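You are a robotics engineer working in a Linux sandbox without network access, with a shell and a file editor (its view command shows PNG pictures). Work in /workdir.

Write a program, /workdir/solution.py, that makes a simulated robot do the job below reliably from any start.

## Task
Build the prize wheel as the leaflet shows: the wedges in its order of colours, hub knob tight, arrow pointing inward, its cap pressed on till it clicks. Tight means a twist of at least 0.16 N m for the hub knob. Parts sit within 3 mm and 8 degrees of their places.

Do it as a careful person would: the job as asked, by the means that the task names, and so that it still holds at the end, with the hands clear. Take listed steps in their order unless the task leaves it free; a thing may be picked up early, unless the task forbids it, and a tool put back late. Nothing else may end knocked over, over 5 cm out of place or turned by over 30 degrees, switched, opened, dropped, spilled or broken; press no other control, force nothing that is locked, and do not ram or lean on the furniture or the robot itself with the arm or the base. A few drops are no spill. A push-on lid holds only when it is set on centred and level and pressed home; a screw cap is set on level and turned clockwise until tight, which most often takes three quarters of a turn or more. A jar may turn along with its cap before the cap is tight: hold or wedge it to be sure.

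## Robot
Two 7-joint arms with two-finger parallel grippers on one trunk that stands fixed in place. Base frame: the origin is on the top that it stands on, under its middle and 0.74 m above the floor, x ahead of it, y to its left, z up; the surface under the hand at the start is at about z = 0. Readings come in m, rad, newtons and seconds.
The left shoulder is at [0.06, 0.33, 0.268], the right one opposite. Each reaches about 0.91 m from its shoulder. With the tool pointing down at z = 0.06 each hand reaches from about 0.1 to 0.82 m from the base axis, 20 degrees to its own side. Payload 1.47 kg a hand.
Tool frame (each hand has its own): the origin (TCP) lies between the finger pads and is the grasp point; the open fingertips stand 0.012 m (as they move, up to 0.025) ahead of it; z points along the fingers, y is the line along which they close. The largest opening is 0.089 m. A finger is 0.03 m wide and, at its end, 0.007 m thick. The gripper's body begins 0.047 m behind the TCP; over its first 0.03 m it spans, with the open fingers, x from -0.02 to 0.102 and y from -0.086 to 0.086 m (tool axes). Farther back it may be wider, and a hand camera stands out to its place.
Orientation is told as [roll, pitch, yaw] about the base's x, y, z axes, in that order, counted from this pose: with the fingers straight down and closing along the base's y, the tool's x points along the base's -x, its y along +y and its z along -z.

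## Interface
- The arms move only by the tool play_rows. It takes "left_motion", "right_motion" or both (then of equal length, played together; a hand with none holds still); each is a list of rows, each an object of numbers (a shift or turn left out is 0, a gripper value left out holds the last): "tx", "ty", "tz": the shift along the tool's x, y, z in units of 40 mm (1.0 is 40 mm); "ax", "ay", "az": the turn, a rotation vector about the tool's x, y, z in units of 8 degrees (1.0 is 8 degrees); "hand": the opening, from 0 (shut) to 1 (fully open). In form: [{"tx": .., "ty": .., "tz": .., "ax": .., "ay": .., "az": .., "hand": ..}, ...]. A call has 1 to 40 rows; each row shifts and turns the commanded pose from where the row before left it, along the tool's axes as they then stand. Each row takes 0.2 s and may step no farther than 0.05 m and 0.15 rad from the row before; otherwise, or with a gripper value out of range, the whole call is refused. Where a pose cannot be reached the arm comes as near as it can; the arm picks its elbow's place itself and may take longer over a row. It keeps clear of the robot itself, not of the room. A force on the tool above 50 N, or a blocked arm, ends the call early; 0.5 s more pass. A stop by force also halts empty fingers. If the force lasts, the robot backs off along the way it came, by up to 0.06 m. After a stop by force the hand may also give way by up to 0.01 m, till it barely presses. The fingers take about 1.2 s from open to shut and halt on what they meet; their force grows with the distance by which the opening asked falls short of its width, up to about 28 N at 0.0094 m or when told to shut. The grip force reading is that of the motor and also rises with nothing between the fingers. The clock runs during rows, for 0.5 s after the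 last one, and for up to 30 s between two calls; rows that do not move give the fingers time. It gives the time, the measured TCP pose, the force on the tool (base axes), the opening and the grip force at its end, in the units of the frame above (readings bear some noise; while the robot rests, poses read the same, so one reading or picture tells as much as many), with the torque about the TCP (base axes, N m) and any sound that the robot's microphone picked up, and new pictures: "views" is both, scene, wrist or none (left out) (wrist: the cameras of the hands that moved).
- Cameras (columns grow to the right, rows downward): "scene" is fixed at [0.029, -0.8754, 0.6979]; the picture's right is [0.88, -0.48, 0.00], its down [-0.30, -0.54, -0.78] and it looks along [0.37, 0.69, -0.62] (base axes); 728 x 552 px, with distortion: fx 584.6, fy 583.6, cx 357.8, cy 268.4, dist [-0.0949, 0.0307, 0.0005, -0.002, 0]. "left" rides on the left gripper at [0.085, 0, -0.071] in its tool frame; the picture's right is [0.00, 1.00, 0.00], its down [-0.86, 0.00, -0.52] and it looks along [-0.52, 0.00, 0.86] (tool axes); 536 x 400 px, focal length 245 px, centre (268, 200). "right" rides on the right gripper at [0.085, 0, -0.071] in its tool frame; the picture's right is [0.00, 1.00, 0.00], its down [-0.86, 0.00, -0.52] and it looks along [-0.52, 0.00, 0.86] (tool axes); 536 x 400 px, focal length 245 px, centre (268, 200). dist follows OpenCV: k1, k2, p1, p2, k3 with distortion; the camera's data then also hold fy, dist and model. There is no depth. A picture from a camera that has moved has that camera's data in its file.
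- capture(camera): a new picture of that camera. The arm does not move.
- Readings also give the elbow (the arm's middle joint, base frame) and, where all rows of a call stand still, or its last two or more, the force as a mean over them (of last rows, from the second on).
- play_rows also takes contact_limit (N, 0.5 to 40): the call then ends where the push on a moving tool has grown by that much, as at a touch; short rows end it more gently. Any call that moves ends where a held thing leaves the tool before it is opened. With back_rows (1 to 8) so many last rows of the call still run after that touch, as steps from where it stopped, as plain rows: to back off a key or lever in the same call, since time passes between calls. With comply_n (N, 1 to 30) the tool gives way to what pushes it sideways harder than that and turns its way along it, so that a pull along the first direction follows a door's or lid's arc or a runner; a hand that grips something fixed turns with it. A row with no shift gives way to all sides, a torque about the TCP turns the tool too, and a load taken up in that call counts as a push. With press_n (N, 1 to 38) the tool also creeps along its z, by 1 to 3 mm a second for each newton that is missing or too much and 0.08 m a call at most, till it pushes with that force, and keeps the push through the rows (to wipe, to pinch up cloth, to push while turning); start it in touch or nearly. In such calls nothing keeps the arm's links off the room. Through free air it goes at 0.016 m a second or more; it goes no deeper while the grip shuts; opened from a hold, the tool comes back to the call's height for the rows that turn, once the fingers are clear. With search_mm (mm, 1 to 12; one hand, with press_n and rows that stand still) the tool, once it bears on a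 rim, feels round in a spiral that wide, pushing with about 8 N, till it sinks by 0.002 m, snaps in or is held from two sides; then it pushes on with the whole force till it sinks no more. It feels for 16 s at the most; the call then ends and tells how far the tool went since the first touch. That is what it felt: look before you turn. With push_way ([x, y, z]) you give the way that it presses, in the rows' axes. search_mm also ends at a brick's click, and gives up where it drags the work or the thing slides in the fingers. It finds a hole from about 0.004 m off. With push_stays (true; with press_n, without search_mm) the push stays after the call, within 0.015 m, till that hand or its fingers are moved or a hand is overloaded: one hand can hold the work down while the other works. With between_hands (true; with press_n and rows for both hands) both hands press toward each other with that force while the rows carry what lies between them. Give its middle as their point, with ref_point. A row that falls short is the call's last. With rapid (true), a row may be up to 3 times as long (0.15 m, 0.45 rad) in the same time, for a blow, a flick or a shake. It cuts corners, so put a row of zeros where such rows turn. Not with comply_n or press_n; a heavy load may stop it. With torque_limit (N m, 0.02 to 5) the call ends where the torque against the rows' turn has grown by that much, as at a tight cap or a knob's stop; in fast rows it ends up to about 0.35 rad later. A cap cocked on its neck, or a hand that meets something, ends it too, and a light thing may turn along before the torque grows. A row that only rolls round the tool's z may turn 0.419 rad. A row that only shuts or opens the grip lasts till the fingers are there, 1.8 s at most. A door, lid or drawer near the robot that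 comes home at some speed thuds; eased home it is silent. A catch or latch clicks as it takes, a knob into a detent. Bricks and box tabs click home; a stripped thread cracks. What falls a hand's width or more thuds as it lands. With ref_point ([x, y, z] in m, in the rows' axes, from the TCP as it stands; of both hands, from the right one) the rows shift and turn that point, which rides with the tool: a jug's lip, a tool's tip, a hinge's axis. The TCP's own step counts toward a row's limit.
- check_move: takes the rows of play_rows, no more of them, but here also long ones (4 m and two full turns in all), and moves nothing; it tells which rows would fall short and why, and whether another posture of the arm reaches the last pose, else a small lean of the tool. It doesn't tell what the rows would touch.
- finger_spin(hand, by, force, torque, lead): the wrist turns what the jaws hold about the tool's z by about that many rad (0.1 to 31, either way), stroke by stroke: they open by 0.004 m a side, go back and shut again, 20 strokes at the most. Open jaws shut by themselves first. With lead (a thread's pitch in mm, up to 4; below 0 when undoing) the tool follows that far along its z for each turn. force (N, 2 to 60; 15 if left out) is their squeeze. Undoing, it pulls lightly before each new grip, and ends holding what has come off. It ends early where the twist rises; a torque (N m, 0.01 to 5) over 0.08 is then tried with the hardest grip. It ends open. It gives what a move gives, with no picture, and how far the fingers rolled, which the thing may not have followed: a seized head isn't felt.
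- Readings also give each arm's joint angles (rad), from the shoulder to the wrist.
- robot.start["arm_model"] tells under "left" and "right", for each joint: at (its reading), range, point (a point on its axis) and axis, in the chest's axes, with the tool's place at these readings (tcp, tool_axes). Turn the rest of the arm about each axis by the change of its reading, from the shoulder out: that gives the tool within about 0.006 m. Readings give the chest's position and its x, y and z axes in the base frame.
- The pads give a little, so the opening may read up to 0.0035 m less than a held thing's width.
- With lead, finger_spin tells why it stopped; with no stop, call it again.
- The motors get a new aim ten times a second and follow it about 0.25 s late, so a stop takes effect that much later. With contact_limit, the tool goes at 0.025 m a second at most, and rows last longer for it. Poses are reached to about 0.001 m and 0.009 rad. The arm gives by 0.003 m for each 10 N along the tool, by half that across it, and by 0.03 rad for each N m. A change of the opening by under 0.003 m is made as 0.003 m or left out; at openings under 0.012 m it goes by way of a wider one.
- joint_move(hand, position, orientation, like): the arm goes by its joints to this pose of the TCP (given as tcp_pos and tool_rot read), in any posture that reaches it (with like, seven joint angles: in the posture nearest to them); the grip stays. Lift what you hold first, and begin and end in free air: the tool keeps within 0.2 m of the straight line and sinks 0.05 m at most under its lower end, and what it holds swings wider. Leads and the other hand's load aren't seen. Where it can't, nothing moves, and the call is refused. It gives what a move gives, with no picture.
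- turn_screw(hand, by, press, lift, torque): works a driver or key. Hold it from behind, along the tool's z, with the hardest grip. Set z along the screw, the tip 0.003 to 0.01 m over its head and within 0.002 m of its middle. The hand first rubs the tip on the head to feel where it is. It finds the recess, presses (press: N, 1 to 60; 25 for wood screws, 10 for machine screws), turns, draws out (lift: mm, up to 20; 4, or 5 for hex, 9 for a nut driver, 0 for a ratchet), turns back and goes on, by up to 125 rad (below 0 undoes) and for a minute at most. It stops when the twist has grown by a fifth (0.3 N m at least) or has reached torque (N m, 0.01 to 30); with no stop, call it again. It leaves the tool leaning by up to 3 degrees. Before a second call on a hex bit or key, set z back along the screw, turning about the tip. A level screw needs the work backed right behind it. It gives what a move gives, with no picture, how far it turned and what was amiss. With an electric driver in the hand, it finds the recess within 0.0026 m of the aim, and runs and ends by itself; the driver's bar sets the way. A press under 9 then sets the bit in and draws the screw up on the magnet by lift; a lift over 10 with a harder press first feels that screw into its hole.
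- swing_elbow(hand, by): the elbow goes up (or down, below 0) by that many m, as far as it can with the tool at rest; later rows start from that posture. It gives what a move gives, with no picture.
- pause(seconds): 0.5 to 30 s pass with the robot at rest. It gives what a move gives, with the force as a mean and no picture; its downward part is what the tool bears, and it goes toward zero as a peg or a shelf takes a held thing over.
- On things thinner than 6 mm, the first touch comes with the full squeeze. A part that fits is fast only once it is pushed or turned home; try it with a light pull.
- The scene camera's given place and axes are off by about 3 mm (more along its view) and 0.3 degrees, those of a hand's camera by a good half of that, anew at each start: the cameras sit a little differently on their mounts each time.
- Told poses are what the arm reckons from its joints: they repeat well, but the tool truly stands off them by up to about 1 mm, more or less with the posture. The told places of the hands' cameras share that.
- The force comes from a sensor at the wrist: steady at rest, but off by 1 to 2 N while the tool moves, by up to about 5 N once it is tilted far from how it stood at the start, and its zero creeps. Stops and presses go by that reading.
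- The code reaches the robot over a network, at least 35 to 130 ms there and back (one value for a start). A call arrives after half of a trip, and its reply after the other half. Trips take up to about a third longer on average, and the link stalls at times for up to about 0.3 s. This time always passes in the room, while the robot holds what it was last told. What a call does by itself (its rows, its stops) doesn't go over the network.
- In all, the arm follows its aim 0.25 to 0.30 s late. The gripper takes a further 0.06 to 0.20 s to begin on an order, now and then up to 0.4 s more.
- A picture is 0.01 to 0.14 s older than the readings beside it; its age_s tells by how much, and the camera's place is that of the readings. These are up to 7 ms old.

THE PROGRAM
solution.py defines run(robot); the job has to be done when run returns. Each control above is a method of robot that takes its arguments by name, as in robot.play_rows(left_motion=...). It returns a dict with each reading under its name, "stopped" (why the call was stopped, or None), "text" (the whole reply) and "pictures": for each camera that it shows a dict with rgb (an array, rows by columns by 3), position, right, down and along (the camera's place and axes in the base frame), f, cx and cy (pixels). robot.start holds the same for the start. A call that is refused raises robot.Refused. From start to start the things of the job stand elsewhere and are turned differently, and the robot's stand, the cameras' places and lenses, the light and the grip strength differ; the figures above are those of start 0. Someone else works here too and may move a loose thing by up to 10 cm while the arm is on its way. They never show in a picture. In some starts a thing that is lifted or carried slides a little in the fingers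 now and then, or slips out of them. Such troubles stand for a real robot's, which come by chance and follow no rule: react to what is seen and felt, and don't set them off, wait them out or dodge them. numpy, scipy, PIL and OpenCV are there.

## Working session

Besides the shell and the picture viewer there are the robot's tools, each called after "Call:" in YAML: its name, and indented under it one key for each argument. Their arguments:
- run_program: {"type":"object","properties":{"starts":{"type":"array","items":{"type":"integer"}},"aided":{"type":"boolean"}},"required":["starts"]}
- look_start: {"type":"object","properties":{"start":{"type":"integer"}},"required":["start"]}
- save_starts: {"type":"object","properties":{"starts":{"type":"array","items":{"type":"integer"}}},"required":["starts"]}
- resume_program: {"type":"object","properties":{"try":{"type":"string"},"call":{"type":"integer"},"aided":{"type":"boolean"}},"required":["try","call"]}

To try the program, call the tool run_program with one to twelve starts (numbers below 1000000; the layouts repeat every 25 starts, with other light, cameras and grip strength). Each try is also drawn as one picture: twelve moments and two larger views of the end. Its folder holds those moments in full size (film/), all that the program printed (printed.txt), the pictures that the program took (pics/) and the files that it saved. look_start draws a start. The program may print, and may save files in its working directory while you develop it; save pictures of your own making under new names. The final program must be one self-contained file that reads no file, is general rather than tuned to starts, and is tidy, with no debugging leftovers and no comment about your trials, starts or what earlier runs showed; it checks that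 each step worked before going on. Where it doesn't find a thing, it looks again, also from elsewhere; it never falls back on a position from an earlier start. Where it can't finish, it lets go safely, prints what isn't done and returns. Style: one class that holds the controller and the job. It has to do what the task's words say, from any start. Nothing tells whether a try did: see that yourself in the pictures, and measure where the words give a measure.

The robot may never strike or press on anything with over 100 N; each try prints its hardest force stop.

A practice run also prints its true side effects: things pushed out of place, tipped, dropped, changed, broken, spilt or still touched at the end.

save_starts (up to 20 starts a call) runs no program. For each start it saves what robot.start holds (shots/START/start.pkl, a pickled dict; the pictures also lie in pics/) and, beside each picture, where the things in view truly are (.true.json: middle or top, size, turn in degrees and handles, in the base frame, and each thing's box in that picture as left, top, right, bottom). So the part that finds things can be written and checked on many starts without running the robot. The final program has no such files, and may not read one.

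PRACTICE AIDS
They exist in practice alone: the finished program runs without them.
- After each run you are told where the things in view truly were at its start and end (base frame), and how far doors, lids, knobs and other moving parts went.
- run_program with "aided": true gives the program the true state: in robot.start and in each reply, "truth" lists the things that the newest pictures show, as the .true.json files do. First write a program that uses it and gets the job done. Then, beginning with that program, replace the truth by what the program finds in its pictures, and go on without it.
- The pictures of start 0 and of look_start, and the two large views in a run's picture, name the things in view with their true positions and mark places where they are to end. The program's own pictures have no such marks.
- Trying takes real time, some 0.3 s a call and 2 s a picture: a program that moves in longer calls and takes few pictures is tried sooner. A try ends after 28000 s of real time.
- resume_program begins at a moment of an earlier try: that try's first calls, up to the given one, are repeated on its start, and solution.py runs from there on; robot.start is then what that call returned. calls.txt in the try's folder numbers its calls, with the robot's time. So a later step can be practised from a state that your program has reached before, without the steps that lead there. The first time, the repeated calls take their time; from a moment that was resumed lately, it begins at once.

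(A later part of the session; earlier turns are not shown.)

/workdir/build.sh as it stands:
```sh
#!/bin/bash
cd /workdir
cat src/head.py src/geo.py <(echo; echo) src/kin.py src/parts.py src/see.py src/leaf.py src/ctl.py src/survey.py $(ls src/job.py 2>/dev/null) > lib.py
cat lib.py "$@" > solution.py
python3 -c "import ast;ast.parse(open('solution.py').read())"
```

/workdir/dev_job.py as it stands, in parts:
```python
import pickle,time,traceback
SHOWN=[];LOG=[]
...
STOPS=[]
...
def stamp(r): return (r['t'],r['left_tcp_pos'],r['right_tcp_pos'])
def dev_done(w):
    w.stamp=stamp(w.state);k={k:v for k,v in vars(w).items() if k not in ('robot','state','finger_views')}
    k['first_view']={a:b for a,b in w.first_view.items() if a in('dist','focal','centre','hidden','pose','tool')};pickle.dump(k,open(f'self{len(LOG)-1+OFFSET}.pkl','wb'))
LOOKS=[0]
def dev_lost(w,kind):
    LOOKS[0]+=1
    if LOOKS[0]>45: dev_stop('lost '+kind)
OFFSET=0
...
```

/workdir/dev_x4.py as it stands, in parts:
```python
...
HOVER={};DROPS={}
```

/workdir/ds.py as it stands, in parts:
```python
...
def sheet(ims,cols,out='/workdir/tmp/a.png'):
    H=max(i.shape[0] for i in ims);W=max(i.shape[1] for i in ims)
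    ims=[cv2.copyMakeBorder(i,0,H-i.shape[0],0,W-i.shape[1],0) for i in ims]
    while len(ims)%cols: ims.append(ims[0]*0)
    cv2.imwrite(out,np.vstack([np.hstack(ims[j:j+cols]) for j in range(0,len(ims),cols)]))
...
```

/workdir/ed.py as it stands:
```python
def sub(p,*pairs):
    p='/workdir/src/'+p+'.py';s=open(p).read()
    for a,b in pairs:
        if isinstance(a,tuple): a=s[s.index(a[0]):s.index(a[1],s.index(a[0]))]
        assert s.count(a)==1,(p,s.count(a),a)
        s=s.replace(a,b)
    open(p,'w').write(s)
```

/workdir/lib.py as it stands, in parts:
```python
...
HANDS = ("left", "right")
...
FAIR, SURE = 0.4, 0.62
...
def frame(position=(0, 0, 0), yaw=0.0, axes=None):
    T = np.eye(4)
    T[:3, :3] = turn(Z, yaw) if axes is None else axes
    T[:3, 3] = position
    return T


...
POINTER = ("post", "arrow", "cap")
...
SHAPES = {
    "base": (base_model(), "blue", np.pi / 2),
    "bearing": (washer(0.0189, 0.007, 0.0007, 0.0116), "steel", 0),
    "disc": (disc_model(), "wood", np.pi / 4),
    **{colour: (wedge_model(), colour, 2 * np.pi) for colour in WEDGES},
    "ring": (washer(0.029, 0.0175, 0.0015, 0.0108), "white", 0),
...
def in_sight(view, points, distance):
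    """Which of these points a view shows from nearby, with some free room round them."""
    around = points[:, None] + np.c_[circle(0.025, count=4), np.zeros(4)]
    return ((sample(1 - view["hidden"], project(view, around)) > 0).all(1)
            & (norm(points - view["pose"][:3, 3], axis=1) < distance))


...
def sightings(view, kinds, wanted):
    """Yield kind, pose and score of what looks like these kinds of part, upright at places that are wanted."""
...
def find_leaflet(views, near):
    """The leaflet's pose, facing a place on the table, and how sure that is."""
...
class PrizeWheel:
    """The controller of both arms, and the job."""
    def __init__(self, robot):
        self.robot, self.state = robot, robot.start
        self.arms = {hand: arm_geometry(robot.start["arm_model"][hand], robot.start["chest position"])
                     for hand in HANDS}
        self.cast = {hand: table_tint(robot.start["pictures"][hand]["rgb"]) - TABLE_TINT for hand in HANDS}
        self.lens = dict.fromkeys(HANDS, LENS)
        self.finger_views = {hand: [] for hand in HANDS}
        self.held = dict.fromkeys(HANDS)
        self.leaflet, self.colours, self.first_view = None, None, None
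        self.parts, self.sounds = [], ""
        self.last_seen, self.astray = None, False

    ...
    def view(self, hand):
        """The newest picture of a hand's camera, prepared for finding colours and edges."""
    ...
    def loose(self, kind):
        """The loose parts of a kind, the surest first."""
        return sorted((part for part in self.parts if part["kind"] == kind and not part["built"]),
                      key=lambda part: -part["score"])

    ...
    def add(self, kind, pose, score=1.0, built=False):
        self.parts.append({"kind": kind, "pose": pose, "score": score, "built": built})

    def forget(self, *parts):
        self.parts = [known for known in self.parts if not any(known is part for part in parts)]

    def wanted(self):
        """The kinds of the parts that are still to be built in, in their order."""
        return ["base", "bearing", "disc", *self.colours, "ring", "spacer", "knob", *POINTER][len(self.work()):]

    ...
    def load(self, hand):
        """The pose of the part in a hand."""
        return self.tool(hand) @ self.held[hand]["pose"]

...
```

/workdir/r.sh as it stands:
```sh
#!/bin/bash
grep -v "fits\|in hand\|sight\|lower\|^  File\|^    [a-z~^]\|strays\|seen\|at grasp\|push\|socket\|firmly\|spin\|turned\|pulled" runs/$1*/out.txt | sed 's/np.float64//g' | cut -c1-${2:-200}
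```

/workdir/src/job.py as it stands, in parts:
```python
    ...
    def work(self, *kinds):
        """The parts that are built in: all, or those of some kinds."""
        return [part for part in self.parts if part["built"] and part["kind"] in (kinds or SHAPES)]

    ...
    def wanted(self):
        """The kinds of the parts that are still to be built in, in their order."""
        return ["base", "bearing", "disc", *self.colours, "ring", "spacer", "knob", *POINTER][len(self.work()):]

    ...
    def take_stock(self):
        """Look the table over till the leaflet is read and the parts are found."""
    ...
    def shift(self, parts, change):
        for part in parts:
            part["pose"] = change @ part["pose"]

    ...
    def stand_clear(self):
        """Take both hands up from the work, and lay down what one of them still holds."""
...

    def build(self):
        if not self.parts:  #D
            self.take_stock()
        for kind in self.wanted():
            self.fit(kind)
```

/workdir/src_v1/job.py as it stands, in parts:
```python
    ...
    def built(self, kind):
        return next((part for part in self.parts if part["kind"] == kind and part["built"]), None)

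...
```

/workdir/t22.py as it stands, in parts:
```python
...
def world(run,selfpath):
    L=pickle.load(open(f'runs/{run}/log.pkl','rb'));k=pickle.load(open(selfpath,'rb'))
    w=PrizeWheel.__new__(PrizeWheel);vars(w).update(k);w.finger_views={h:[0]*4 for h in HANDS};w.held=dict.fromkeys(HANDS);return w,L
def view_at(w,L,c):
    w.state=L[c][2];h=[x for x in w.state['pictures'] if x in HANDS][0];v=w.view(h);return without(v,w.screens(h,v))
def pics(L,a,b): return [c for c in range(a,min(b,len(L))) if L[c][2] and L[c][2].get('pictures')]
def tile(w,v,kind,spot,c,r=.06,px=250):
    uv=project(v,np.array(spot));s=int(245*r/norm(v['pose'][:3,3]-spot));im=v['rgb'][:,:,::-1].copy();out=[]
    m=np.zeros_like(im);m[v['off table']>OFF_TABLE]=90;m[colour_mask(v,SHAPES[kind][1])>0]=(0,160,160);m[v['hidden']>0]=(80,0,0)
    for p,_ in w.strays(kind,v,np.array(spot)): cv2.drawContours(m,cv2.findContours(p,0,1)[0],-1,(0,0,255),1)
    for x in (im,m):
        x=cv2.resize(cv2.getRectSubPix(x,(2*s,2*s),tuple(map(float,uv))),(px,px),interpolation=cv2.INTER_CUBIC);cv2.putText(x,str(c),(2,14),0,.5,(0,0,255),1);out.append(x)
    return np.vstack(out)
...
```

```bash
cd /workdir; grep -v "fits\|^  File\|^    [a-z~^]" runs/030*/out.txt | sed 's/np.float64//g' | cut -c1-170 | head -70
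```

```text
socket votes [0.15, 0.15, 0.14, 0.95]
stock 7 ['red', 'purple', 'yellow', 'teal', 'red', 'purple', 'yellow', 'teal'] [('red', [0.364, 0.478], 0.95), ('purple', [0.516, 0.269], 0.93), ('teal', [0.384, 0.145], 
t=21.5 c11 bearing right 1.97 direct lean 0.0 yaw 2.75
   seen 0.89 [-0.2 -0.2 -0.1  0.  -0.   0. ]
   at grasp 0.77 [ 421.1 -300.3   -0.1   -0.     0.     0. ] [ 0.1 -0.4  0.1 -3.   0.   0.1] 
   in hand 0.65 [ 0.1  0.1  0.1 -0.3  0.7 -0. ] 0.0376 
   sight base 0.89 [ 0.5 -0.5 -0.3 -0.6  0.4  3.3] -0.3
   in hand 0.64 [ 0.1  0.   0.1 -0.2  0.6 -0. ] 0.0376 
   sight base 0.85 [ 0.3  0.   0.2  0.2 -0.2  0.6] -0.1
FORCED DROP at hover bearing (0, 0, 0) 25
   LOST bearing [ 413.2  -45.6  171.8 2756.  1506.7   -8.4] 
   looked for bearing 32 [] [[0.413, -0.034]]
   strays 34 1
   strays 36 1
   strays 38 1
      any 9.5/0.85/2 9.3/0.83/0 9.2/0.83/0 9.1/0.82/1 9.0/0.82/1 8.5/0.79/5 5.0/0.59/28 4.7/0.57/28 4.2/0.55/32 3.9/0.52/31
   examined bearing 0.85 [413.4 -45.3  67.1  -4.5  31.7  -5. ] 2
t=65.0 c39 rescue right 0.13 0.038 [ 0.   0.  25.6] [-0.032  0.005 -0.999] [ 0.  0. -1.] 0.0
   looked for bearing 48 [] [[0.413, -0.037], [0.069, 0.209]]
   strays 50 1
   strays 52 1
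   strays 54 1
      any 9.3/0.83/9 9.0/0.82/7 8.8/0.80/11 8.6/0.79/6 8.4/0.78/14 8.2/0.77/4 4.6/0.57/30 4.4/0.56/30 4.1/0.54/34 3.9/0.53/35
   examined bearing 0.83 [411.8 -46.   69.5 -28.7 149.6  15.9] 9
t=95.8 c55 rescue left 0.25 0.038 [ 7.   0.  25.6] [ 0.149 -0.027 -0.988] [ 0.  0. -1.] 0.0
   put down [ 245.  -106.4    0.1   -1.    -2.2   -3.2] [ 244.7 -106.2   -0.7    0.     0.     0. ] 70
   looked for bearing 73 [] [[0.228, -0.048], [0.206, 0.014], [0.107, 0.194]]
   strays 75 0
   strays 77 1
   strays 79 1
   strays 81 2
      any -3.0/0.13/60 -3.5/0.10/75 -3.6/0.09/52 -3.6/0.08/92 -3.7/0.09/93 -3.7/0.09/59 -3.8/0.08/93 -3.8/0.08/64 -3.9/0.06/96 -3.9/0.07/66
   examined bearing 0.13 [ 180.6   32.    19.4  421.1 -965.3  -18.9] 60
   strays 83 2
   strays 85 1
   strays 88 0
      any -0.3/0.28/75 -1.2/0.21/89 -1.7/0.18/104 -1.7/0.16/105 -1.8/0.17/81 -1.9/0.16/65 -2.1/0.15/5 -2.1/0.15/55 -2.2/0.14/51 -2.3/0.14/49
   examined bearing 0.28 [ 126.3  172.9   74.3 1289.9 -207.6  -80.8] 75
   looked for bearing 90 [] [[0.262, -0.107]]
   strays 92 0
   looked for bearing 95 [] []
   looked for bearing 97 [] [[0.711, -0.267]]
   strays 99 1
   strays 102 1
      any 1.7/0.42/97 1.0/0.37/92 0.6/0.35/78 0.3/0.32/48 0.1/0.30/62 -0.1/0.30/72 -0.3/0.28/44 -0.4/0.27/70 -0.7/0.25/45 -0.8/0.24/65
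   examined bearing 0.42 [ 735.1 -219.3 -132.3 1692.6 -158.3  -22.5] 97
   looked for bearing 104 [] [[0.632, 0.19], [0.716, 0.193], [0.686, 0.191]]
   strays 106 0
   strays 109 2
   strays 111 1
   strays 114 2
   strays 117 0
      any 0.3/0.40/86 -0.0/0.00/77 -0.0/0.00/81 -0.0/0.00/88 -0.0/0.00/83 -0.0/0.00/71 -0.0/0.00/49 -0.0/0.00/58 -0.0/0.00/38 -0.0/0.00/63
   examined bearing 0.4 [  636.6   224.4   218.3 -1161.2   943.      0.3] 86
   looked for bearing 121 [] [[0.187, 0.034], [0.257, 0.038], [0.238, -0.02], [0.085, -0.208], [-0.016, -0.301], [-0.017, 0.202]]
   strays 123 1
   strays 125 3
   strays 127 1
      any -4.5/0.02/72 -4.8/0.00/78 -4.8/0.01/89 -4.9/0.01/93 -4.9/0.02/68 -4.9/0.01/35 -4.9/0.00/57 -5.0/0.02/45 -5.0/0.01/66 -5.0/0.01/95
   examined bearing 0.02 [ 158.6   33.5  -18.1 1246.8 -111.4  -12.8] 72
   strays 131 1
   strays 133 1
   strays 135 1
      any 1.4/0.38/95 0.8/0.35/96 0.6/0.34/65 -0.1/0.30/65 -0.8/0.25/84 -1.0/0.24/73 -1.4/0.22/65 -1.8/0.20/47 -1.9/0.19/78 -2.0/0.18/35
   examined bearing 0.38 [ 260.9   22.8   -0.2 -444.8 1606.9  -84.2] 95
   strays 137 1
   strays 139 2
   strays 141 2
      any -0.3/0.28/108 -2.3/0.16/72 -3.2/0.11/21 -3.4/0.09/86 -3.5/0.10/44 -3.6/0.09/90 -3.7/0.09/64 -3.7/0.09/71 -3.8/0.07/94 -3.9/0.07/62
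   examined bearing 0.28 [ 250.8   20.2  -19.2 -150.8 1876.8  182.5] 108
```

```bash
cd /workdir; cat > t25.py <<'E'
from t22 import *
L=pickle.load(open('runs/030_start0/log.pkl','rb'))
class R: start=L[0][2]
w=PrizeWheel(R);w.state=L[0][2];w.leaflet=None
views=[w.view(h) for h in HANDS];w.first_view=views[0]
w.leaflet=find_leaflet(views,np.array([.414,-.045,0]))[0];w.add('base',frame([.413,-.0455,0],np.radians(-78)),built=True)
if __name__=='__main__':
    ims=[]
    for c in pics(L,69,96):
        v=view_at(w,L,c)
        if in_sight(v,np.array([[.245,-.106,.005]]),.6)[0]: ims.append(tile(w,v,'bearing',[.245,-.106,.005],c))
    sheet(ims,6)
    for c in range(39,49): print(c,L[c][0],{k:v for k,v in L[c][1].items() if 'motion' not in k},L[c][2].get('right_tcp_pos'),L[c][2].get('right_gripper_width'),L[c][2].get('right_force'),L[c][2].get('stopped'))
E
python3 t25.py
```

```text
39 joint_move {'hand': 'right', 'position': [0.4142333783194333, -0.04516895882092014, 0.17268973695205508], 'orientation': [0.00458540447952549, -0.03166693641678853, 3.136510532744784], 'like': [0.6887153594885906, 0.03322761237357863, -0.018801982624920388, 2.1633030584702357, 0.020365443250801807, 0.9727552701414562, 0.6632251157578453]} [0.4144, -0.045, 0.1726] 0.0887 [0.0, 0.2, 0.0] None
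40 check_move {} None None None None
41 play_rows {} [0.4134, -0.0455, 0.1326] 0.0541 [0.0, 0.1, 0.2] None
42 play_rows {'contact_limit': 5, 'views': 'wrist'} [0.4148, -0.045, 0.0927] 0.0541 [0.1, 0.2, 0.0] None
43 play_rows {} [0.4147, -0.0453, 0.0926] 0.0376 [0.0, -0.9, 0.4] None
44 play_rows {'contact_limit': 15} [0.4145, -0.0457, 0.0947] 0.0367 [-1.2, -2.5, 1.6] stopped in row 4 (right hand): the force on the tool changed by as much as was asked; the commanded pose now lies on the row's line, as far along as the tool got
45 play_rows {} [0.415, -0.0448, 0.0933] 0.0491 [-0.1, 0.2, -0.2] None
46 play_rows {'views': 'wrist'} [0.4147, -0.0445, 0.1398] 0.0887 [0.0, 0.0, -0.2] None
47 joint_move {'hand': 'right', 'position': [0.3456108902602434, 0.06328674272062905, 0.2500129340593581], 'orientation': [2.0318082487591482e-06, -8.50200349900021e-07, -2.3614960567287833], 'like': [0.6012978496687378, 0.04264177833120186, 0.347485143318949, 1.9306646883453407, -0.01576285575695202, 1.170877715463031, 0.1745329251994332]} [0.3446, 0.0634, 0.2499] 0.0887 [0.0, -0.1, -0.3] None
48 play_rows {'views': 'wrist'} [0.3449, 0.0632, 0.2497] 0.0887 [0.2, 0.1, -0.2] None
```

View /workdir/tmp/a.png

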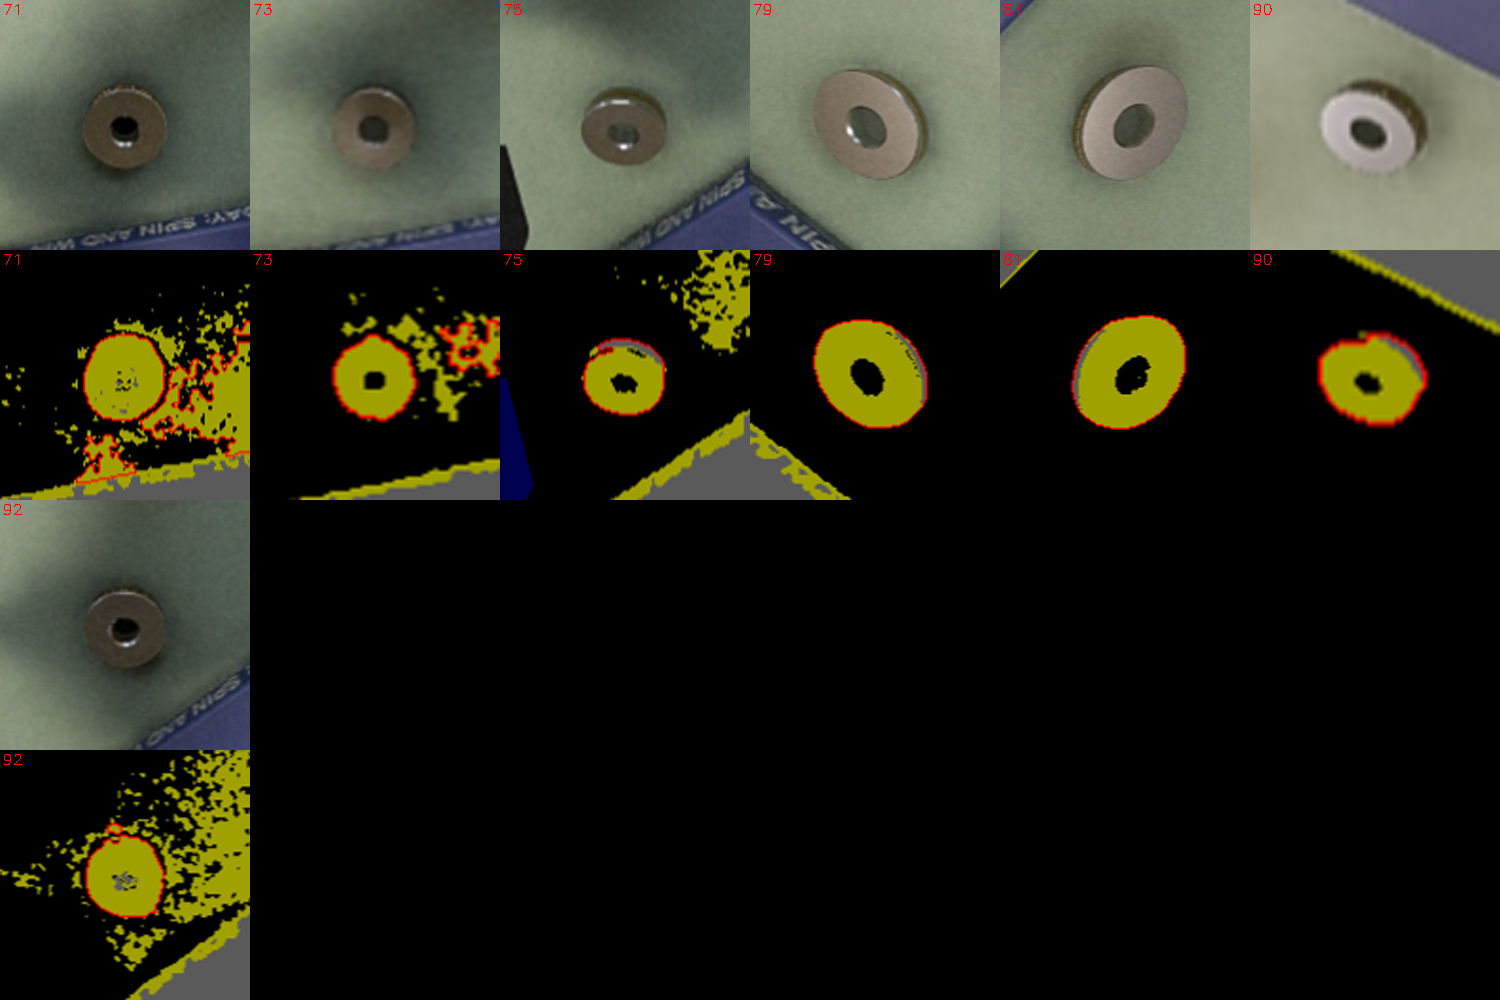

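```bash
cd /workdir; cat > t26.py <<'E'
from t25 import *
for c in (73,90):
    v=view_at(w,L,c);print(c,[(k,T[:2,3].round(3),round(s,2)) for k,T,s in sightings(v,SHAPES,lambda p:norm(p[:2]-[.245,-.106])<.04)])
E
python3 t26.py
```

```text
73 [('bearing', array([ 0.245, -0.106]), np.float64(0.81)), ('knob', array([ 0.242, -0.105]), np.float64(0.82)), ('cap', array([ 0.25 , -0.121]), np.float64(0.28))]
90 [('bearing', array([ 0.245, -0.107]), np.float64(0.9))]
```

```bash
cd /workdir; python3 - <<'E'
from ed import sub
sub('job',
('''            if part["built"] or part["score"] > SURE:
                solids''','''            if self.certain(part):
                solids'''),
('''    def note(self''','''    def certain(self, part):
        """Whether a part is built in, or was seen clearly and is not one too many of its kind."""
        clear = [twin for twin in self.loose(part["kind"]) if twin["score"] > SURE]
        return part["built"] or (part["score"] > SURE and len(clear) <= self.wanted().count(part["kind"]))

    def note(self'''),
('''self.forget(*(part for part in self.parts if part["score"] <= SURE))''','''self.forget(*(part for part in self.parts
                              if not self.certain(part) and norm((part["pose"] - T)[:2, 3]) < 0.08))'''),
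('''            self.note(view, [other for other in self.wanted() if other != kind or not self.astray])
''','''            if not self.astray:
                self.note(view, self.wanted())
'''))
E
sed -i 's/if LOOKS\[0\]>45/if LOOKS[0]>MAXLOOKS/; s/^LOOKS=\[0\]/LOOKS=[0];MAXLOOKS=45/; s/^def dev_done(w):/def dev_done(w):\n    LOOKS[0]=0/' dev_job.py
cat > tmp/d.py <<'E'
MAXLOOKS=10
DROPS={'disc':[None]};HOVER={'bearing':[(0,0,0)],'disc':[(0,0,0)],'red':[(0,0,3)],'purple':[(4,3,3)],'ring':[(0,0,0)],'spacer':[(0,0,0)],'knob':[(0,0,0)],'post':[(0,0,0)],'arrow':[(0,0,0)],'cap':[(0,0,0)]}
E
./build.sh dev_job.py dev_x4.py tmp/d.py
```

```text
(no output)
```

Call:
run_program:
  starts: [0]
  aided: true

```text
start 0: the program ran to its end; ended at 1374 s after 714 calls; force stops 0; side effects: none; picture: runs/031_start0/film.png
truly, at the start (base frame, m): wheel base middle [0.414, -0.045, 0.042], turned -78.0 degrees; thrust bearing middle [0.422, -0.3, 0.006], turned 61.0 degrees; wheel disc middle [0.59, -0.381, 0.015], turned 79.0 degrees; teal wedge middle [0.378, 0.171, 0.013], turned -76.0 degrees; yellow wedge middle [0.177, 0.492, 0.013], turned -154.0 degrees; purple wedge middle [0.544, 0.268, 0.013], turned 179.0 degrees; red wedge middle [0.273, 0.298, 0.013], turned -6.0 degrees; teal wedge middle [0.535, 0.374, 0.013], turned 165.0 degrees; yellow wedge middle [0.156, 0.169, 0.013], turned 11.0 degrees; purple wedge middle [0.411, 0.297, 0.013], turned -162.0 degrees; red wedge middle [0.368, 0.504, 0.013], turned -98.0 degrees; keeper ring middle [0.155, -0.19, 0.006], turned 153.0 degrees; brass spacer middle [0.321, -0.236, 0.005], turned 4.0 degrees; pointer post middle [0.486, 0.157, 0.037], turned -58.0 degrees; pointer arrow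 middle [0.404, -0.533, 0.005], turned -116.0 degrees; hub knob middle [0.231, -0.299, 0.014], turned 12.0 degrees
truly, at the end (base frame, m): wheel base middle [0.413, -0.044, 0.042], turned -78.0 degrees; wheel disc middle [0.413, -0.044, 0.047], turned 101.0 degrees; teal wedge middle [0.424, -0.104, 0.051], turned -79.0 degrees; yellow wedge middle [0.463, -0.078, 0.051], turned -34.0 degrees; purple wedge middle [0.354, -0.056, 0.051], turned -169.0 degrees; red wedge middle [0.447, 0.007, 0.051], turned 56.0 degrees; teal wedge middle [0.401, 0.015, 0.051], turned 101.0 degrees; yellow wedge middle [0.363, -0.01, 0.051], turned 146.0 degrees; purple wedge middle [0.473, -0.033, 0.051], turned 11.0 degrees; red wedge middle [0.379, -0.094, 0.051], turned -124.0 degrees; keeper ring middle [0.413, -0.044, 0.052], turned -122.0 degrees; brass spacer middle [0.413, -0.045, 0.067], turned 10.0 degrees; pointer post middle [0.532, -0.121, 0.057], turned 57.0 degrees; pointer arrow middle [0.533, -0.098, 0.028], turned 0.0 degrees; hub knob middle [0.413, -0.044, 0.087], turned -27.0 degrees; pointer cap middle [0.456, -0.579, 0.008], turned 88.0 degrees
wall 2628 cpu 203 built 15 lies where it cannot be gripped")
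RuntimeError: the arrow lies where it cannot be gripped
```

```bash
cd /workdir; ./r.sh 031 170 | grep -v "shows\|direct\|any" ; ls runs/031*/self*
```

```text
stock 7 ['red', 'purple', 'yellow', 'teal', 'red', 'purple', 'yellow', 'teal'] [('post', [0.486, 0.158], 0.91), ('teal', [0.384, 0.145], 0.97), ('cap', [0.456, -0.577], 0
FORCED DROP at hover bearing (0, 0, 0) 29
   LOST bearing [ 412.8  -45.8  172.2 3002.9  923.3    0. ] 
   looked for bearing 36 [] [[0.413, -0.036]]
   examined bearing 0.84 [413.8 -44.6  68.8 148.2 -93.3 -21. ] 10
t=68.0 c43 rescue left 0.3 0.038 [-4.9 -4.9 29.6] [-0.17   0.04  -0.985] [ 0.  0. -1.] 0.0
   put down [ 244.3 -106.2    1.2    3.1    5.4   -0.4] [ 244.7 -106.2   -0.7    0.     0.     0. ] 57
   looked for bearing 60 [] [[0.243, -0.107], [0.168, -0.042], [0.083, 0.214]]
   examined bearing 0.8 [ 244.2 -106.5    0.6  -44.    38.5    2.6] 3
STOPPED 97 play_rows stopped in row 3 (left hand): the held thing left the tool; the commanded pose is now the measured one
FORCED DROP disc None 116
   LOST disc [  588.3  -380.9   163.7 -3122.7   303.2     2.5] 
   looked for disc 123 [] [[0.612, -0.381]]
   examined disc 0.78 [ 589.4 -381.3   -0.7    0.1    0.8  591.1] 0
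FORCED DROP at hover disc (0, 0, 0) 150
   LOST disc [  413.1   -45.4   183.9 -1965.6 -2440.7    -9.8] 
   looked for disc 158 [] [[0.428, -0.029]]
   examined disc 0.77 [413.2 -44.4  31.9  -1.4   1.2 213.5] 0
ADOPTED disc
FORCED DROP at hover red (0, 0, 3) 194
   LOST red [  460.     30.5   147.1 -1515.2  2750.6     2.9] 
   looked for red 202 [(0.78)] [[0.453, 0.025]]
   examined red 0.92 [ 462.5   34.    44.3   42.7  -74.5 1002.7] 5
t=358.7 c209 rescue right 0.38 0.012 [ 7.  -0.  38.9] [ 0.082 -0.002 -0.997] [ 0.  0. -1.] 0.0
   put down [ 195.4   -5.9    0.3   -5.3    0.5 1572.2] [ 195.2   -5.9   -0.8    0.     0.  1570.8] 222
   looked for red 228 [(0.78)] [[0.192, -0.027], [0.193, -0.031]]
   examined red 0.92 [ 195.    -5.9    0.3   -1.8   -1.6 1571.7] 0
FORCED DROP at hover purple (4, 3, 3) 272
   LOST purple [  502.8   -22.8   147.3  -249.4 -3131.1    11. ] 
   looked for purple 279 [(0.94)] [[0.487, -0.012], [0.48, -0.023]]
   examined purple 0.85 [506.7 -22.9  43.8   1.1 -87.3 252.7] 5
t=506.2 c286 rescue right 0.41 0.012 [ 7.  -0.  38.9] [ 0.086  0.01  -0.996] [ 0.  0. -1.] 0.0
   put down [ 493.5 -257.4   -0.2   -1.2    1.  -784.9] [ 493.9 -257.5   -0.8    0.     0.  -785.4] 299
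   looked for purple 302 [(0.94)] [[0.484, -0.251]]
   examined purple 0.98 [ 493.4 -257.7    0.2    0.4    0.1 -782.4] 0
REFUSED joint_move left [0.201 0.35  0.511] [ 1.23 -1.05 -0.15  1.86 -0.46  2.28  0.39] it found no way there; nothing moved
REFUSED joint_move left [0.201 0.35  0.511] [ 1.23 -1.05 -0.15  1.86 -0.46  2.28  0.39] it found no way there; nothing moved
FORCED DROP at hover ring (0, 0, 0) 462
   LOST ring [ 414.2  -47.7  173.2 1885.5 2302.4 -200.2] 
   looked for ring 469 [] [[0.413, -0.027]]
   examined ring 0.91 [ 414.3  -44.5   54.3   50.8 -231.3   61.1] 14
t=821.0 c476 rescue right 0.36 0.058 [-7.   0.  26.4] [ 0.231 -0.043 -0.972] [ 0.  0. -1.] 0.0
   put down [246.2 143.9   1.1   1.6  -1.3 784. ] [246.  143.8  -1.5   0.    0.  785.4] 492
   looked for ring 495 [] [[0.249, 0.147]]
   examined ring 0.92 [245.7 143.9  -0.3   5.1  -2.7  -0.3] 0
FORCED DROP at hover spacer (0, 0, 0) 540
   LOST spacer [ 413.9  -44.2  171.8  921.7 2995.4    1.3] 
   looked for spacer 547 [] [[0.398, -0.04]]
   examined spacer 0.8 [413.1 -45.5  61.7   7.3  31.1  -3.6] 2
ADOPTED spacer
FORCED DROP at hover knob (0, 0, 0) 571
   LOST knob [  413.7   -44.5   181.8 -2414.3  1997.9     0. ] 
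   looked for knob 578 [] [[0.413, -0.04], [0.553, -0.084], [0.54, -0.068], [0.52, -0.032], [0.334, 0.144]]
   examined knob 0.84 [413.6 -45.1  80.9 -14.3   5.6  -1.6] 1
t=991.5 c585 rescue left 0.14 0.035 [ 0.   7.  35.3] [-0.014 -0.006 -1.   ] [ 0.  0. -1.] 0.0
   looked for knob 594 [] [[0.415, -0.047], [0.39, 0.084], [0.353, 0.177]]
   examined knob 0.84 [413.  -44.4  80.8  -8.9   7.3  -0.8] 1
t=1022.2 c601 rescue left 0.13 0.035 [ 4.9  4.9 39.3] [ 0.011 -0.001 -1.   ] [ 0.  0. -1.] 0.0
   put down [ 245.3 -156.7    0.2    1.7    0.9    0.2] [ 244.4 -156.2    0.     0.     0.     0. ] 613
   looked for knob 616 [] [[0.247, -0.158], [0.243, -0.153], [0.253, -0.165], [0.368, -0.19], [0.362, -0.19], [0.272, -0.014], [0.227, 0.014], [0.624, -0.244], [0.629, -0
   examined knob 0.83 [ 244.8 -156.5    0.3   12.7   19.8   -2.9] 1
FORCED DROP at hover post (0, 0, 0) 669
   LOST post [  532.   -121.2   160.1 -1496.4  2755.4   -10.9] 
   looked for post 678 [] [[0.532, -0.125]]
   examined post 0.73 [ 531.4 -121.3   20.1    3.1    2.2 1079.7] 0
ADOPTED post
FORCED DROP at hover arrow (0, 0, 0) 701
   LOST arrow [  531.9  -122.1   182.9  -905.5 -3006.9    -3.9] 
   looked for arrow 708 [] [[0.524, -0.081], [0.525, -0.081]]
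   examined arrow 0.74 [  554.2   -94.5    29.7  -146.9 -2208.7  2175.7] 91
Traceback (most recent call last):
RuntimeError: the arrow lies where it cannot be gripped
runs/031_start0/self164.pkl
runs/031_start0/self251.pkl
runs/031_start0/self328.pkl
runs/031_start0/self350.pkl
runs/031_start0/self369.pkl
runs/031_start0/self389.pkl
runs/031_start0/self405.pkl
runs/031_start0/self427.pkl
runs/031_start0/self445.pkl
runs/031_start0/self523.pkl
runs/031_start0/self553.pkl
runs/031_start0/self648.pkl
runs/031_start0/self684.pkl
runs/031_start0/self98.pkl
```

```bash
cd /workdir; python3 - <<'E'
from t22 import *
w,L=world('031_start0','runs/031_start0/self684.pkl')
ims=[cv2.resize(L[c][2]['pictures'][[x for x in L[c][2]['pictures'] if x in HANDS][0]]['rgb'][:,:,::-1],None,fx=1.3,fy=1.3) for c in pics(L,709,720)]
cv2.imwrite('tmp/a.png',np.hstack(ims[:3]))
E
```

```text
(no output)
```

View /workdir/tmp/a.png

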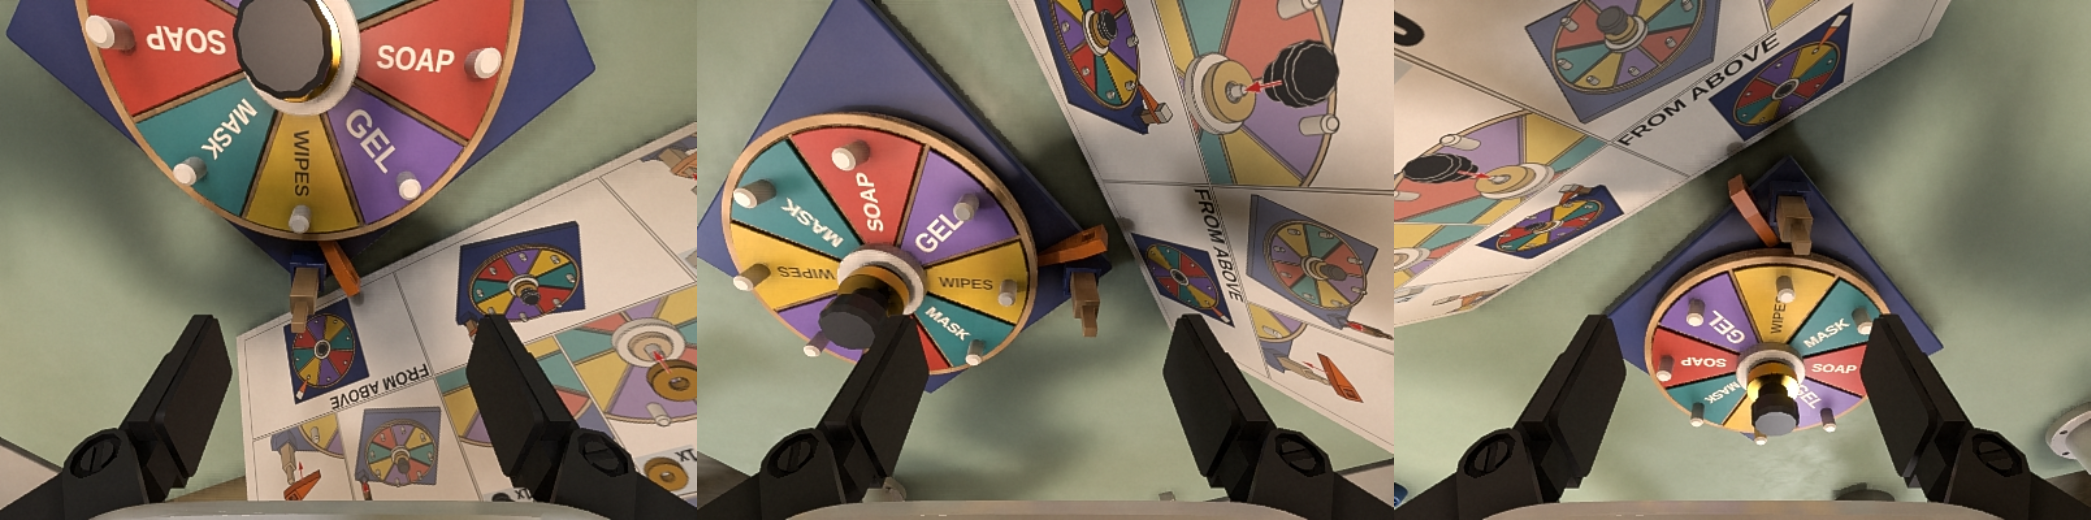

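```bash
cd /workdir; grep -H "seen 0\.[0-4]\|seen 0\.0\|seen 0 " runs/0[12]*/out.txt | cut -c1-150 | head -20; grep -H "SETBACK\|LOST" runs/02[0-4]*/out.txt | cut -c1-150; ls runs/022_start52/self*
```

```text
runs/017_start30/out.txt:   seen 0.0 [7.  6.9 0.  0.  0.  0. ]
runs/018_start32/out.txt:   seen 0.14 [-7.1 -5.7  0.  -0.   0.  41.1]
runs/020_start26/out.txt:   seen 0.13 [  3.8  -0.2   0.    0.    0.  -22.5]
runs/020_start55/out.txt:   seen 0.0 [-3.5 -7.1 -0.  -0.  -0.  64.5]
runs/022_start54/out.txt:   seen 0.0 [  4.4   0.2  -0.   -0.   -0.  169.2]
runs/022_start63/out.txt:   seen 0.0 [ 7.1 -3.   0.   0.   0.  68.6]
runs/022_start65/out.txt:   seen 0.2 [  0.7  -6.8  -0.   -0.    0.  224.4]
runs/022_start67/out.txt:   seen 0.0 [ -1.    6.5  -0.   -0.    0.  211. ]
runs/023_start0/out.txt:   seen 0.0 [-7.1  1.4  0.   0.  -0.  -0. ]
runs/023_start3/out.txt:   seen 0.0 [ 1.3 -1.9 -0.  -0.   0.   0. ]
runs/024_start3/out.txt:   seen 0.45 [  -1.6    6.1   -0.    -0.    -0.  -173.9]
runs/020_start26/out.txt:   LOST teal [  466.9    34.9   130.7 -2817.  -1389.7    -1.4] 
runs/020_start26/out.txt:SETBACK not inserted 315
runs/020_start33/out.txt:SETBACK not inserted 353
runs/020_start33/out.txt:SETBACK not inserted 460
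runs/020_start57/out.txt:SETBACK not inserted 363
runs/020_start57/out.txt:SETBACK not inserted 480
runs/022_start62/out.txt:   LOST teal [  628.9   135.1   130.1 -3130.3   200.     -3.6] 
runs/022_start67/out.txt:   LOST spacer [  348.1    43.2   131.8 -1102.9  2939.    -10.3] 
runs/022_start67/out.txt:SETBACK lost spacer 310
runs/022_start52/self105.pkl
runs/022_start52/self125.pkl
runs/022_start52/self145.pkl
runs/022_start52/self165.pkl
runs/022_start52/self185.pkl
runs/022_start52/self203.pkl
runs/022_start52/self225.pkl
runs/022_start52/self245.pkl
runs/022_start52/self262.pkl
runs/022_start52/self288.pkl
runs/022_start52/self308.pkl
runs/022_start52/self325.pkl
runs/022_start52/self350.pkl
runs/022_start52/self46.pkl
runs/022_start52/self69.pkl
runs/022_start52/self90.pkl
```

```bash
cd /workdir; python3 - <<'E'
from ed import sub
s=open('src/job.py').read()
s=s[:s.index('    def build(self):')]+'''    def build(self):
        """Do the job; where it cannot be finished, stand clear and tell what is not done."""
        try:
            if self.parts and self.state["t"] > 1: self.take_stock = lambda: 0  #D
            self.take_stock()
            for kind in self.wanted():
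                self.fit(kind)
            print("The prize wheel is built.")
        except Exception as trouble:
            traceback.print_exc(file=sys.stdout)  #D
            print(f"Stopped, because {trouble}. Not fitted: {', '.join(self.wanted())}.")
        self.stand_clear()


def run(robot):
    PrizeWheel(robot).build()
'''
open('src/job.py','w').write(s)
sub('job',('''        return ["base", "bearing", "disc", *self.colours, "ring", "spacer", "knob", *POINTER][len(self.work()):]''',
'''        order = ["bearing", "disc", *self.colours, "ring", "spacer", "knob", *POINTER]
        return order[max(len(self.work()) - 1, 0):]'''))
sub('ctl',('self.leaflet, self.colours, self.first_view = None, None, None','self.leaflet, self.first_view, self.colours = None, None, ["wedges"]'))
E
sed -i 's/^import pickle,time,traceback/import pickle,time,traceback,sys/' dev_job.py
cat > dev_x5.py <<'E'
old_fit=PrizeWheel.fit
def fit(w,kind):
    if SHIFTS.get(kind):
        x,y,a=SHIFTS.pop(kind);B=frame(w.work('base')[0]['pose'][:3,3]);w.shift(w.work(),frame([x,y,0])@B@frame(yaw=a)@inv(B));print('FAKE SHIFT',kind,x,y,a,len(LOG));STOPS.clear()
    return old_fit(w,kind)
PrizeWheel.fit=fit
SHIFTS={}
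E
cat > tmp/d.py <<'E'
MAXLOOKS=10
SHIFTS={'bearing':(-.05,.06,0),'disc':(-.07,-.05,.3),'red':(-.03,.08,0),'teal':(-.025,-.02,-.2),'ring':(-.08,0,.2),'post':(-.05,.05,0),'arrow':(-.012,.01,0)};HOVER={'cap':[(0,0,0)]}
E
./build.sh dev_job.py dev_x4.py dev_x5.py tmp/d.py
```

```text
(no output)
```

Call:
run_program:
  starts: [6]
  aided: true

```text
start 6: the program ran to its end; ended at 908 s after 452 calls; force stops 0; side effects: none; picture: runs/032_start6/film.png
truly, at the start (base frame, m): wheel base middle [0.405, 0.066, 0.042], turned -90.0 degrees; thrust bearing middle [0.162, 0.029, 0.006], turned 69.0 degrees; wheel disc middle [0.412, -0.231, 0.015], turned -66.0 degrees; teal wedge middle [0.333, 0.275, 0.013], turned -12.0 degrees; yellow wedge middle [0.178, 0.492, 0.013], turned -95.0 degrees; purple wedge middle [0.659, 0.373, 0.013], turned -158.0 degrees; red wedge middle [0.186, 0.379, 0.013], turned 1.0 degrees; teal wedge middle [0.551, 0.454, 0.013], turned 91.0 degrees; yellow wedge middle [0.167, 0.249, 0.013], turned -22.0 degrees; purple wedge middle [0.348, 0.426, 0.013], turned 36.0 degrees; red wedge middle [0.549, 0.567, 0.013], turned -90.0 degrees; keeper ring middle [0.168, -0.058, 0.006], turned -24.0 degrees; brass spacer middle [0.203, -0.269, 0.005], turned 14.0 degrees; pointer post middle [0.483, 0.255, 0.037], turned -116.0 degrees; pointer arrow middle [0.651, -0.196, 0.005], turned 32.0 degrees; hub knob middle [0.575, -0.472, 0.014], turned -141.0 degrees
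truly, at the end (base frame, m): wheel base middle [0.411, 0.06, 0.042], turned -90.0 degrees; wheel disc middle [0.411, 0.06, 0.047], turned -46.0 degrees; teal wedge middle [0.41, -0.001, 0.051], turned -91.0 degrees; yellow wedge middle [0.454, 0.015, 0.051], turned -46.0 degrees; purple wedge middle [0.351, 0.06, 0.051], turned 179.0 degrees; red wedge middle [0.454, 0.102, 0.051], turned 44.0 degrees; teal wedge middle [0.413, 0.12, 0.051], turned 89.0 degrees; yellow wedge middle [0.37, 0.103, 0.051], turned 134.0 degrees; purple wedge middle [0.472, 0.059, 0.051], turned -1.0 degrees; red wedge middle [0.367, 0.017, 0.051], turned -135.0 degrees; keeper ring middle [0.411, 0.059, 0.052], turned 42.0 degrees; brass spacer middle [0.411, 0.06, 0.067], turned -10.0 degrees; pointer post middle [0.412, -0.104, 0.037], turned -134.0 degrees; pointer arrow middle [0.651, -0.196, 0.005], turned 32.0 degrees; hub knob middle [0.411, 0.06, 0.087], turned -110.0 degrees; pointer cap middle [0.389, -0.465, 0.008], turned 4.0 degrees
wall 2308 cpu 73 built 14 not to be seen
Stopped, because the base is not to be seen. Not fitted: post, arrow, cap.
```

```bash
cd /workdir; grep -v "fits\|^  File\|^    [a-z~^]\|in hand\|seen\|at grasp\|lower\|push\|firmly\|shows" runs/032*/out.txt | sed 's/np.float64//g' | cut -c1-150; ls runs/032*/self*
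```

```text
socket votes [0.23, 0.17, 0.13, 0.64]
stock 4 ['red', 'purple', 'yellow', 'teal', 'red', 'purple', 'yellow', 'teal'] [('red', [0.547, 0.537], 0.78), ('red', [0.212, 0.377], 0.94), ('teal',
FAKE SHIFT bearing -0.05 0.06 0 7
t=18.7 c7 bearing right 2.08 direct lean 0.0 yaw 2.36
   sight base 0.03 [ -0.9  -1.9   0.4  -0.    0.  -14.5] 0.0
SETBACK not inserted 18
   put down [ 311.8  -54.6   20.     0.9   -1.7 -785.2] [ 311.   -54.9   -0.7    0.     0.  -785.4] 23
   put down [ 262.4 -156.1    0.     5.2    1.5 -785.2] [ 262.3 -155.5   -0.7    0.     0.  -785.4] 30
socket votes [0.09, 0.18, 0.09, 0.85]
t=62.9 c35 bearing left 1.88 direct lean 0.0 yaw -0.79
   sight base 0.83 [-0.4  0.3 -0.  -0.4  0.1 -2.5] -1.2
   sight base 0.89 [-0.2  0.1  0.4  0.2  0.1 -1. ] -0.9
STOPPED 67 play_rows stopped in row 3 (left hand): the held thing left the tool; the commanded pose is now the measured one
   sight base 0.85 [-0.1 -0.7 -0.3 -0.4  0.1  0.2] -1.1
FAKE SHIFT disc -0.07 -0.05 0.3 69
t=108.8 c69 disc left 0.97 direct lean 0.0 yaw -1.57
   sight base 0.04 [ -3.   -3.1   1.1   0.6  -0.3 -29.1] 0.0
socket votes [0.0, 0.11, 0.13, 0.9]
   sight base 0.89 [ 0.2  0.7  0.5  0.   0.2 -0.4] -0.6
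   sight disc 0.78 [ 0.8 -0.4 -0.1  0.   0.1 -0.7] 31.3
FAKE SHIFT red -0.03 0.08 0 93
t=151.4 c93 red left 3.68 direct lean 0.4 yaw 0.0
   sight disc 0.16 [  3.    3.5   0.7  -0.1   0.  -86.5] 32.0
SETBACK not inserted 104
   put down [456.2 347.1  -0.3   2.4   3.5 780.3] [455.9 347.   -0.8   0.    0.  785.4] 110
socket votes [0.16, 0.17, 0.19, 0.71]
t=209.7 c125 red left 1.24 direct lean 0.0 yaw 0.0
   sight disc 0.69 [-1.   0.8 -0.3  0.1  0.2 -1.2] 31.5
   sight disc 0.74 [-0.1 -0.2 -0.1  0.3  0.1  0.6] 31.4
   sight disc 0.73 [-0.3  0.1  0.1 -0.4 -0.2 -5.3] 31.5
t=236.0 c144 purple left 1.49 direct lean 0.0 yaw -0.39
   sight disc 0.72 [-0.3 -0.1  0.  -0.1 -0.   0.1] 31.5
   sight disc 0.77 [ 0.1 -0.  -0.1  0.2 -0.   0.3] 31.4
   sight disc 0.78 [-0.4  0.3  0.2 -0.4  0.2 -3. ] 31.6
t=260.4 c159 yellow left 2.77 direct lean -0.2 yaw 0.39
   sight disc 0.71 [ 0.5 -0.1  0.4  0.5 -0.1 -1.7] 32.0
   sight disc 0.62 [ 0.1 -0.  -0.7  0.1  0.3 -1.3] 31.4
   sight disc 0.78 [ 0.3  0.6  0.3 -0.1 -0.5 -4.6] 31.7
FAKE SHIFT teal -0.025 -0.02 -0.2 180
t=293.6 c180 teal left 1.14 direct lean 0.0 yaw 0.39
   sight disc 0.16 [-1.5 -3.2  0.3 -0.2 -0.  77.6] 32.0
SETBACK not inserted 191
   put down [  362.8  -154.4    -1.     -0.6     1.4 -1570.2] [  362.3  -154.2    -0.8    -0.     -0.  -1570.8] 197
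socket votes [0.1, 0.18, 0.16, 0.8]
t=336.8 c206 teal left 1.09 direct lean 0.0 yaw 0.39
   sight disc 0.85 [-1.3  0.7  0.1  0.2  0.1  5.9] 31.5
   sight disc 0.77 [-0.1 -0.1 -0.3  0.3  0.3 -0.4] 31.2
   sight disc 0.81 [-0.2  0.1  0.5 -0.3 -0.2  3.1] 31.7
t=371.2 c227 red left 1.15 direct lean 0.0 yaw 0.39
   sight disc 0.84 [ 0.2  0.1  0.   0.1 -0.2  1.2] 31.7
   sight disc 0.79 [ 0.1 -0.4 -0.4  0.3 -0.1 -0.4] 31.3
   sight disc 0.84 [ 0.   0.2  0.4 -0.6  0.3 -1.8] 31.7
t=397.7 c244 purple left 2.47 direct lean 0.2 yaw 0.0
   sight disc 0.74 [ 0.9  0.6 -0.2 -0.1 -0.1  0.7] 31.5
   sight disc 0.78 [ 0.3 -0.4 -0.3  0.4 -0.4  1.2] 31.1
   sight disc 0.8 [-0.1 -0.2  0.2 -0.4  0.3  4.1] 31.3
t=428.5 c263 yellow left 3.31 direct lean 0.4 yaw 0.0
   sight disc 0.81 [-0.3  0.2 -0.  -0.   0.  -2. ] 31.3
   sight disc 0.84 [-0.2 -0.4 -0.5 -0.1  0.3  0.8] 30.7
   sight disc 0.86 [ 0.2  0.1  0.3 -0.  -0.2 -3.7] 31.1
t=461.1 c280 teal left 1.58 direct lean 0.0 yaw 0.0
   sight disc 0.86 [ 0.2 -0.1  0.6 -0.2  0.   0.1] 31.6
   sight disc 0.84 [-0.2 -0.2 -0.5  0.3  0.2  0.6] 31.1
   sight disc 0.88 [-0.2  0.4  0.5 -0.  -0.1 -6.5] 31.6
FAKE SHIFT ring -0.08 0 0.2 299
t=490.8 c299 ring right 1.86 direct lean 0.2 yaw 2.36
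   sight disc 0.15 [   2.7   -2.5    0.4    0.1   -0.1 -338.2] 32.0
SETBACK not inserted 312
   put down [ 361.8 -153.7   -0.3    2.6   -5.9    1.6] [ 362.3 -154.2   -1.5    0.     0.     0. ] 318
socket votes [0.23, 0.27, 0.14, 0.71]
t=557.3 c338 ring left 1.0 direct lean 0.0 yaw 0.39
   sight disc 0.92 [-1.3  0.7 -0.5  0.2  0.3 -2.2] 31.5
   sight disc 0.89 [ 0.  -0.1 -0.  -0.1  0.4  0.1] 31.4
   sight disc 0.93 [ 0.1 -0.3 -0.  -0.  -0.1 -0.1] 31.4
t=586.4 c355 spacer right 1.98 direct lean -0.35 yaw 2.75
   sight disc 0.81 [ 0.8 -1.   0.9 -0.1 -0.2 -0.1] 32.3
   sight disc 0.72 [ 0.1 -0.1 -0.3 -0.1  0.1  1.3] 32.1
   sight disc 0.86 [-0.2  0.   0.3  0.1  0.  -0.5] 32.3
t=618.5 c375 knob right 0.11 direct lean 0.0 yaw -3.14
   sight disc 0.82 [ 0.  -0.1 -0.   0.1 -0.5  1. ] 32.3
   sight disc 0.79 [ 0.1  0.1  0.  -0.1  0.3 -0.5] 32.3
   turned [3.142, -3.665] [  406.6    67.3    79.6     2.6     5.2 -2411. ] [-0.6, -0.2, 5.1] None
   pulled True 1.3 [  406.6    67.5    79.6     2.1     6.4 -2412. ] [1.2, 2.9, 0.0] stopped in row 3 (right hand): the force on the tool changed by a
   spin 713.6 [  406.3    66.9    77.7    14.2    -5.7 -2259. ] 0.0533 ['fingers rolled: 15.708', 'strokes: 6']
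   spin 780.1 [  405.8    66.5    76.4     6.4     1.7 -1920. ] 0.0533 ['fingers rolled: 15.359', 'strokes: 6']
STOPPED 398 finger_spin the twist at the wrist rose to the torque asked for
   spin 817.2 [406.2  66.6  75.7  13.   -4.5 352.2] 0.0523 ['fingers rolled: 3.683', 'strokes: 4', 'stopped: the twist at the wrist rose to the torque
   sight disc 0.84 [ 0.  -0.3  0.   0.1  0.3  1.6] 32.3
FAKE SHIFT post -0.05 0.05 0 401
t=821.2 c401 post left 0.14 direct lean 0.0 yaw 0.0
   sight disc 0.19 [ -2.4  -2.7  -0.2  -0.1  -0.5 319.1] 32.1
SETBACK not inserted 415
   put down [511.8 -52.8  38.8  -1.8  -2.  782.9] [511.  -52.3   0.    0.    0.  785.4] 420
   put down [ 411.6 -103.5   -1.    -0.5    3.2  786.8] [ 411.7 -103.6    0.     0.     0.   785.4] 427
socket votes [0.0, 0.15, 0.0, 0.0]
socket votes [0.07, 0.21, 0.14, 0.13]
socket votes [0.08, 0.18, 0.18, 0.2]
Traceback (most recent call last):
runs/032_start6/self143.pkl
runs/032_start6/self158.pkl
runs/032_start6/self179.pkl
runs/032_start6/self226.pkl
runs/032_start6/self243.pkl
runs/032_start6/self262.pkl
runs/032_start6/self279.pkl
runs/032_start6/self298.pkl
runs/032_start6/self354.pkl
runs/032_start6/self374.pkl
runs/032_start6/self400.pkl
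runs/032_start6/self68.pkl
runs/032_start6/self92.pkl
```

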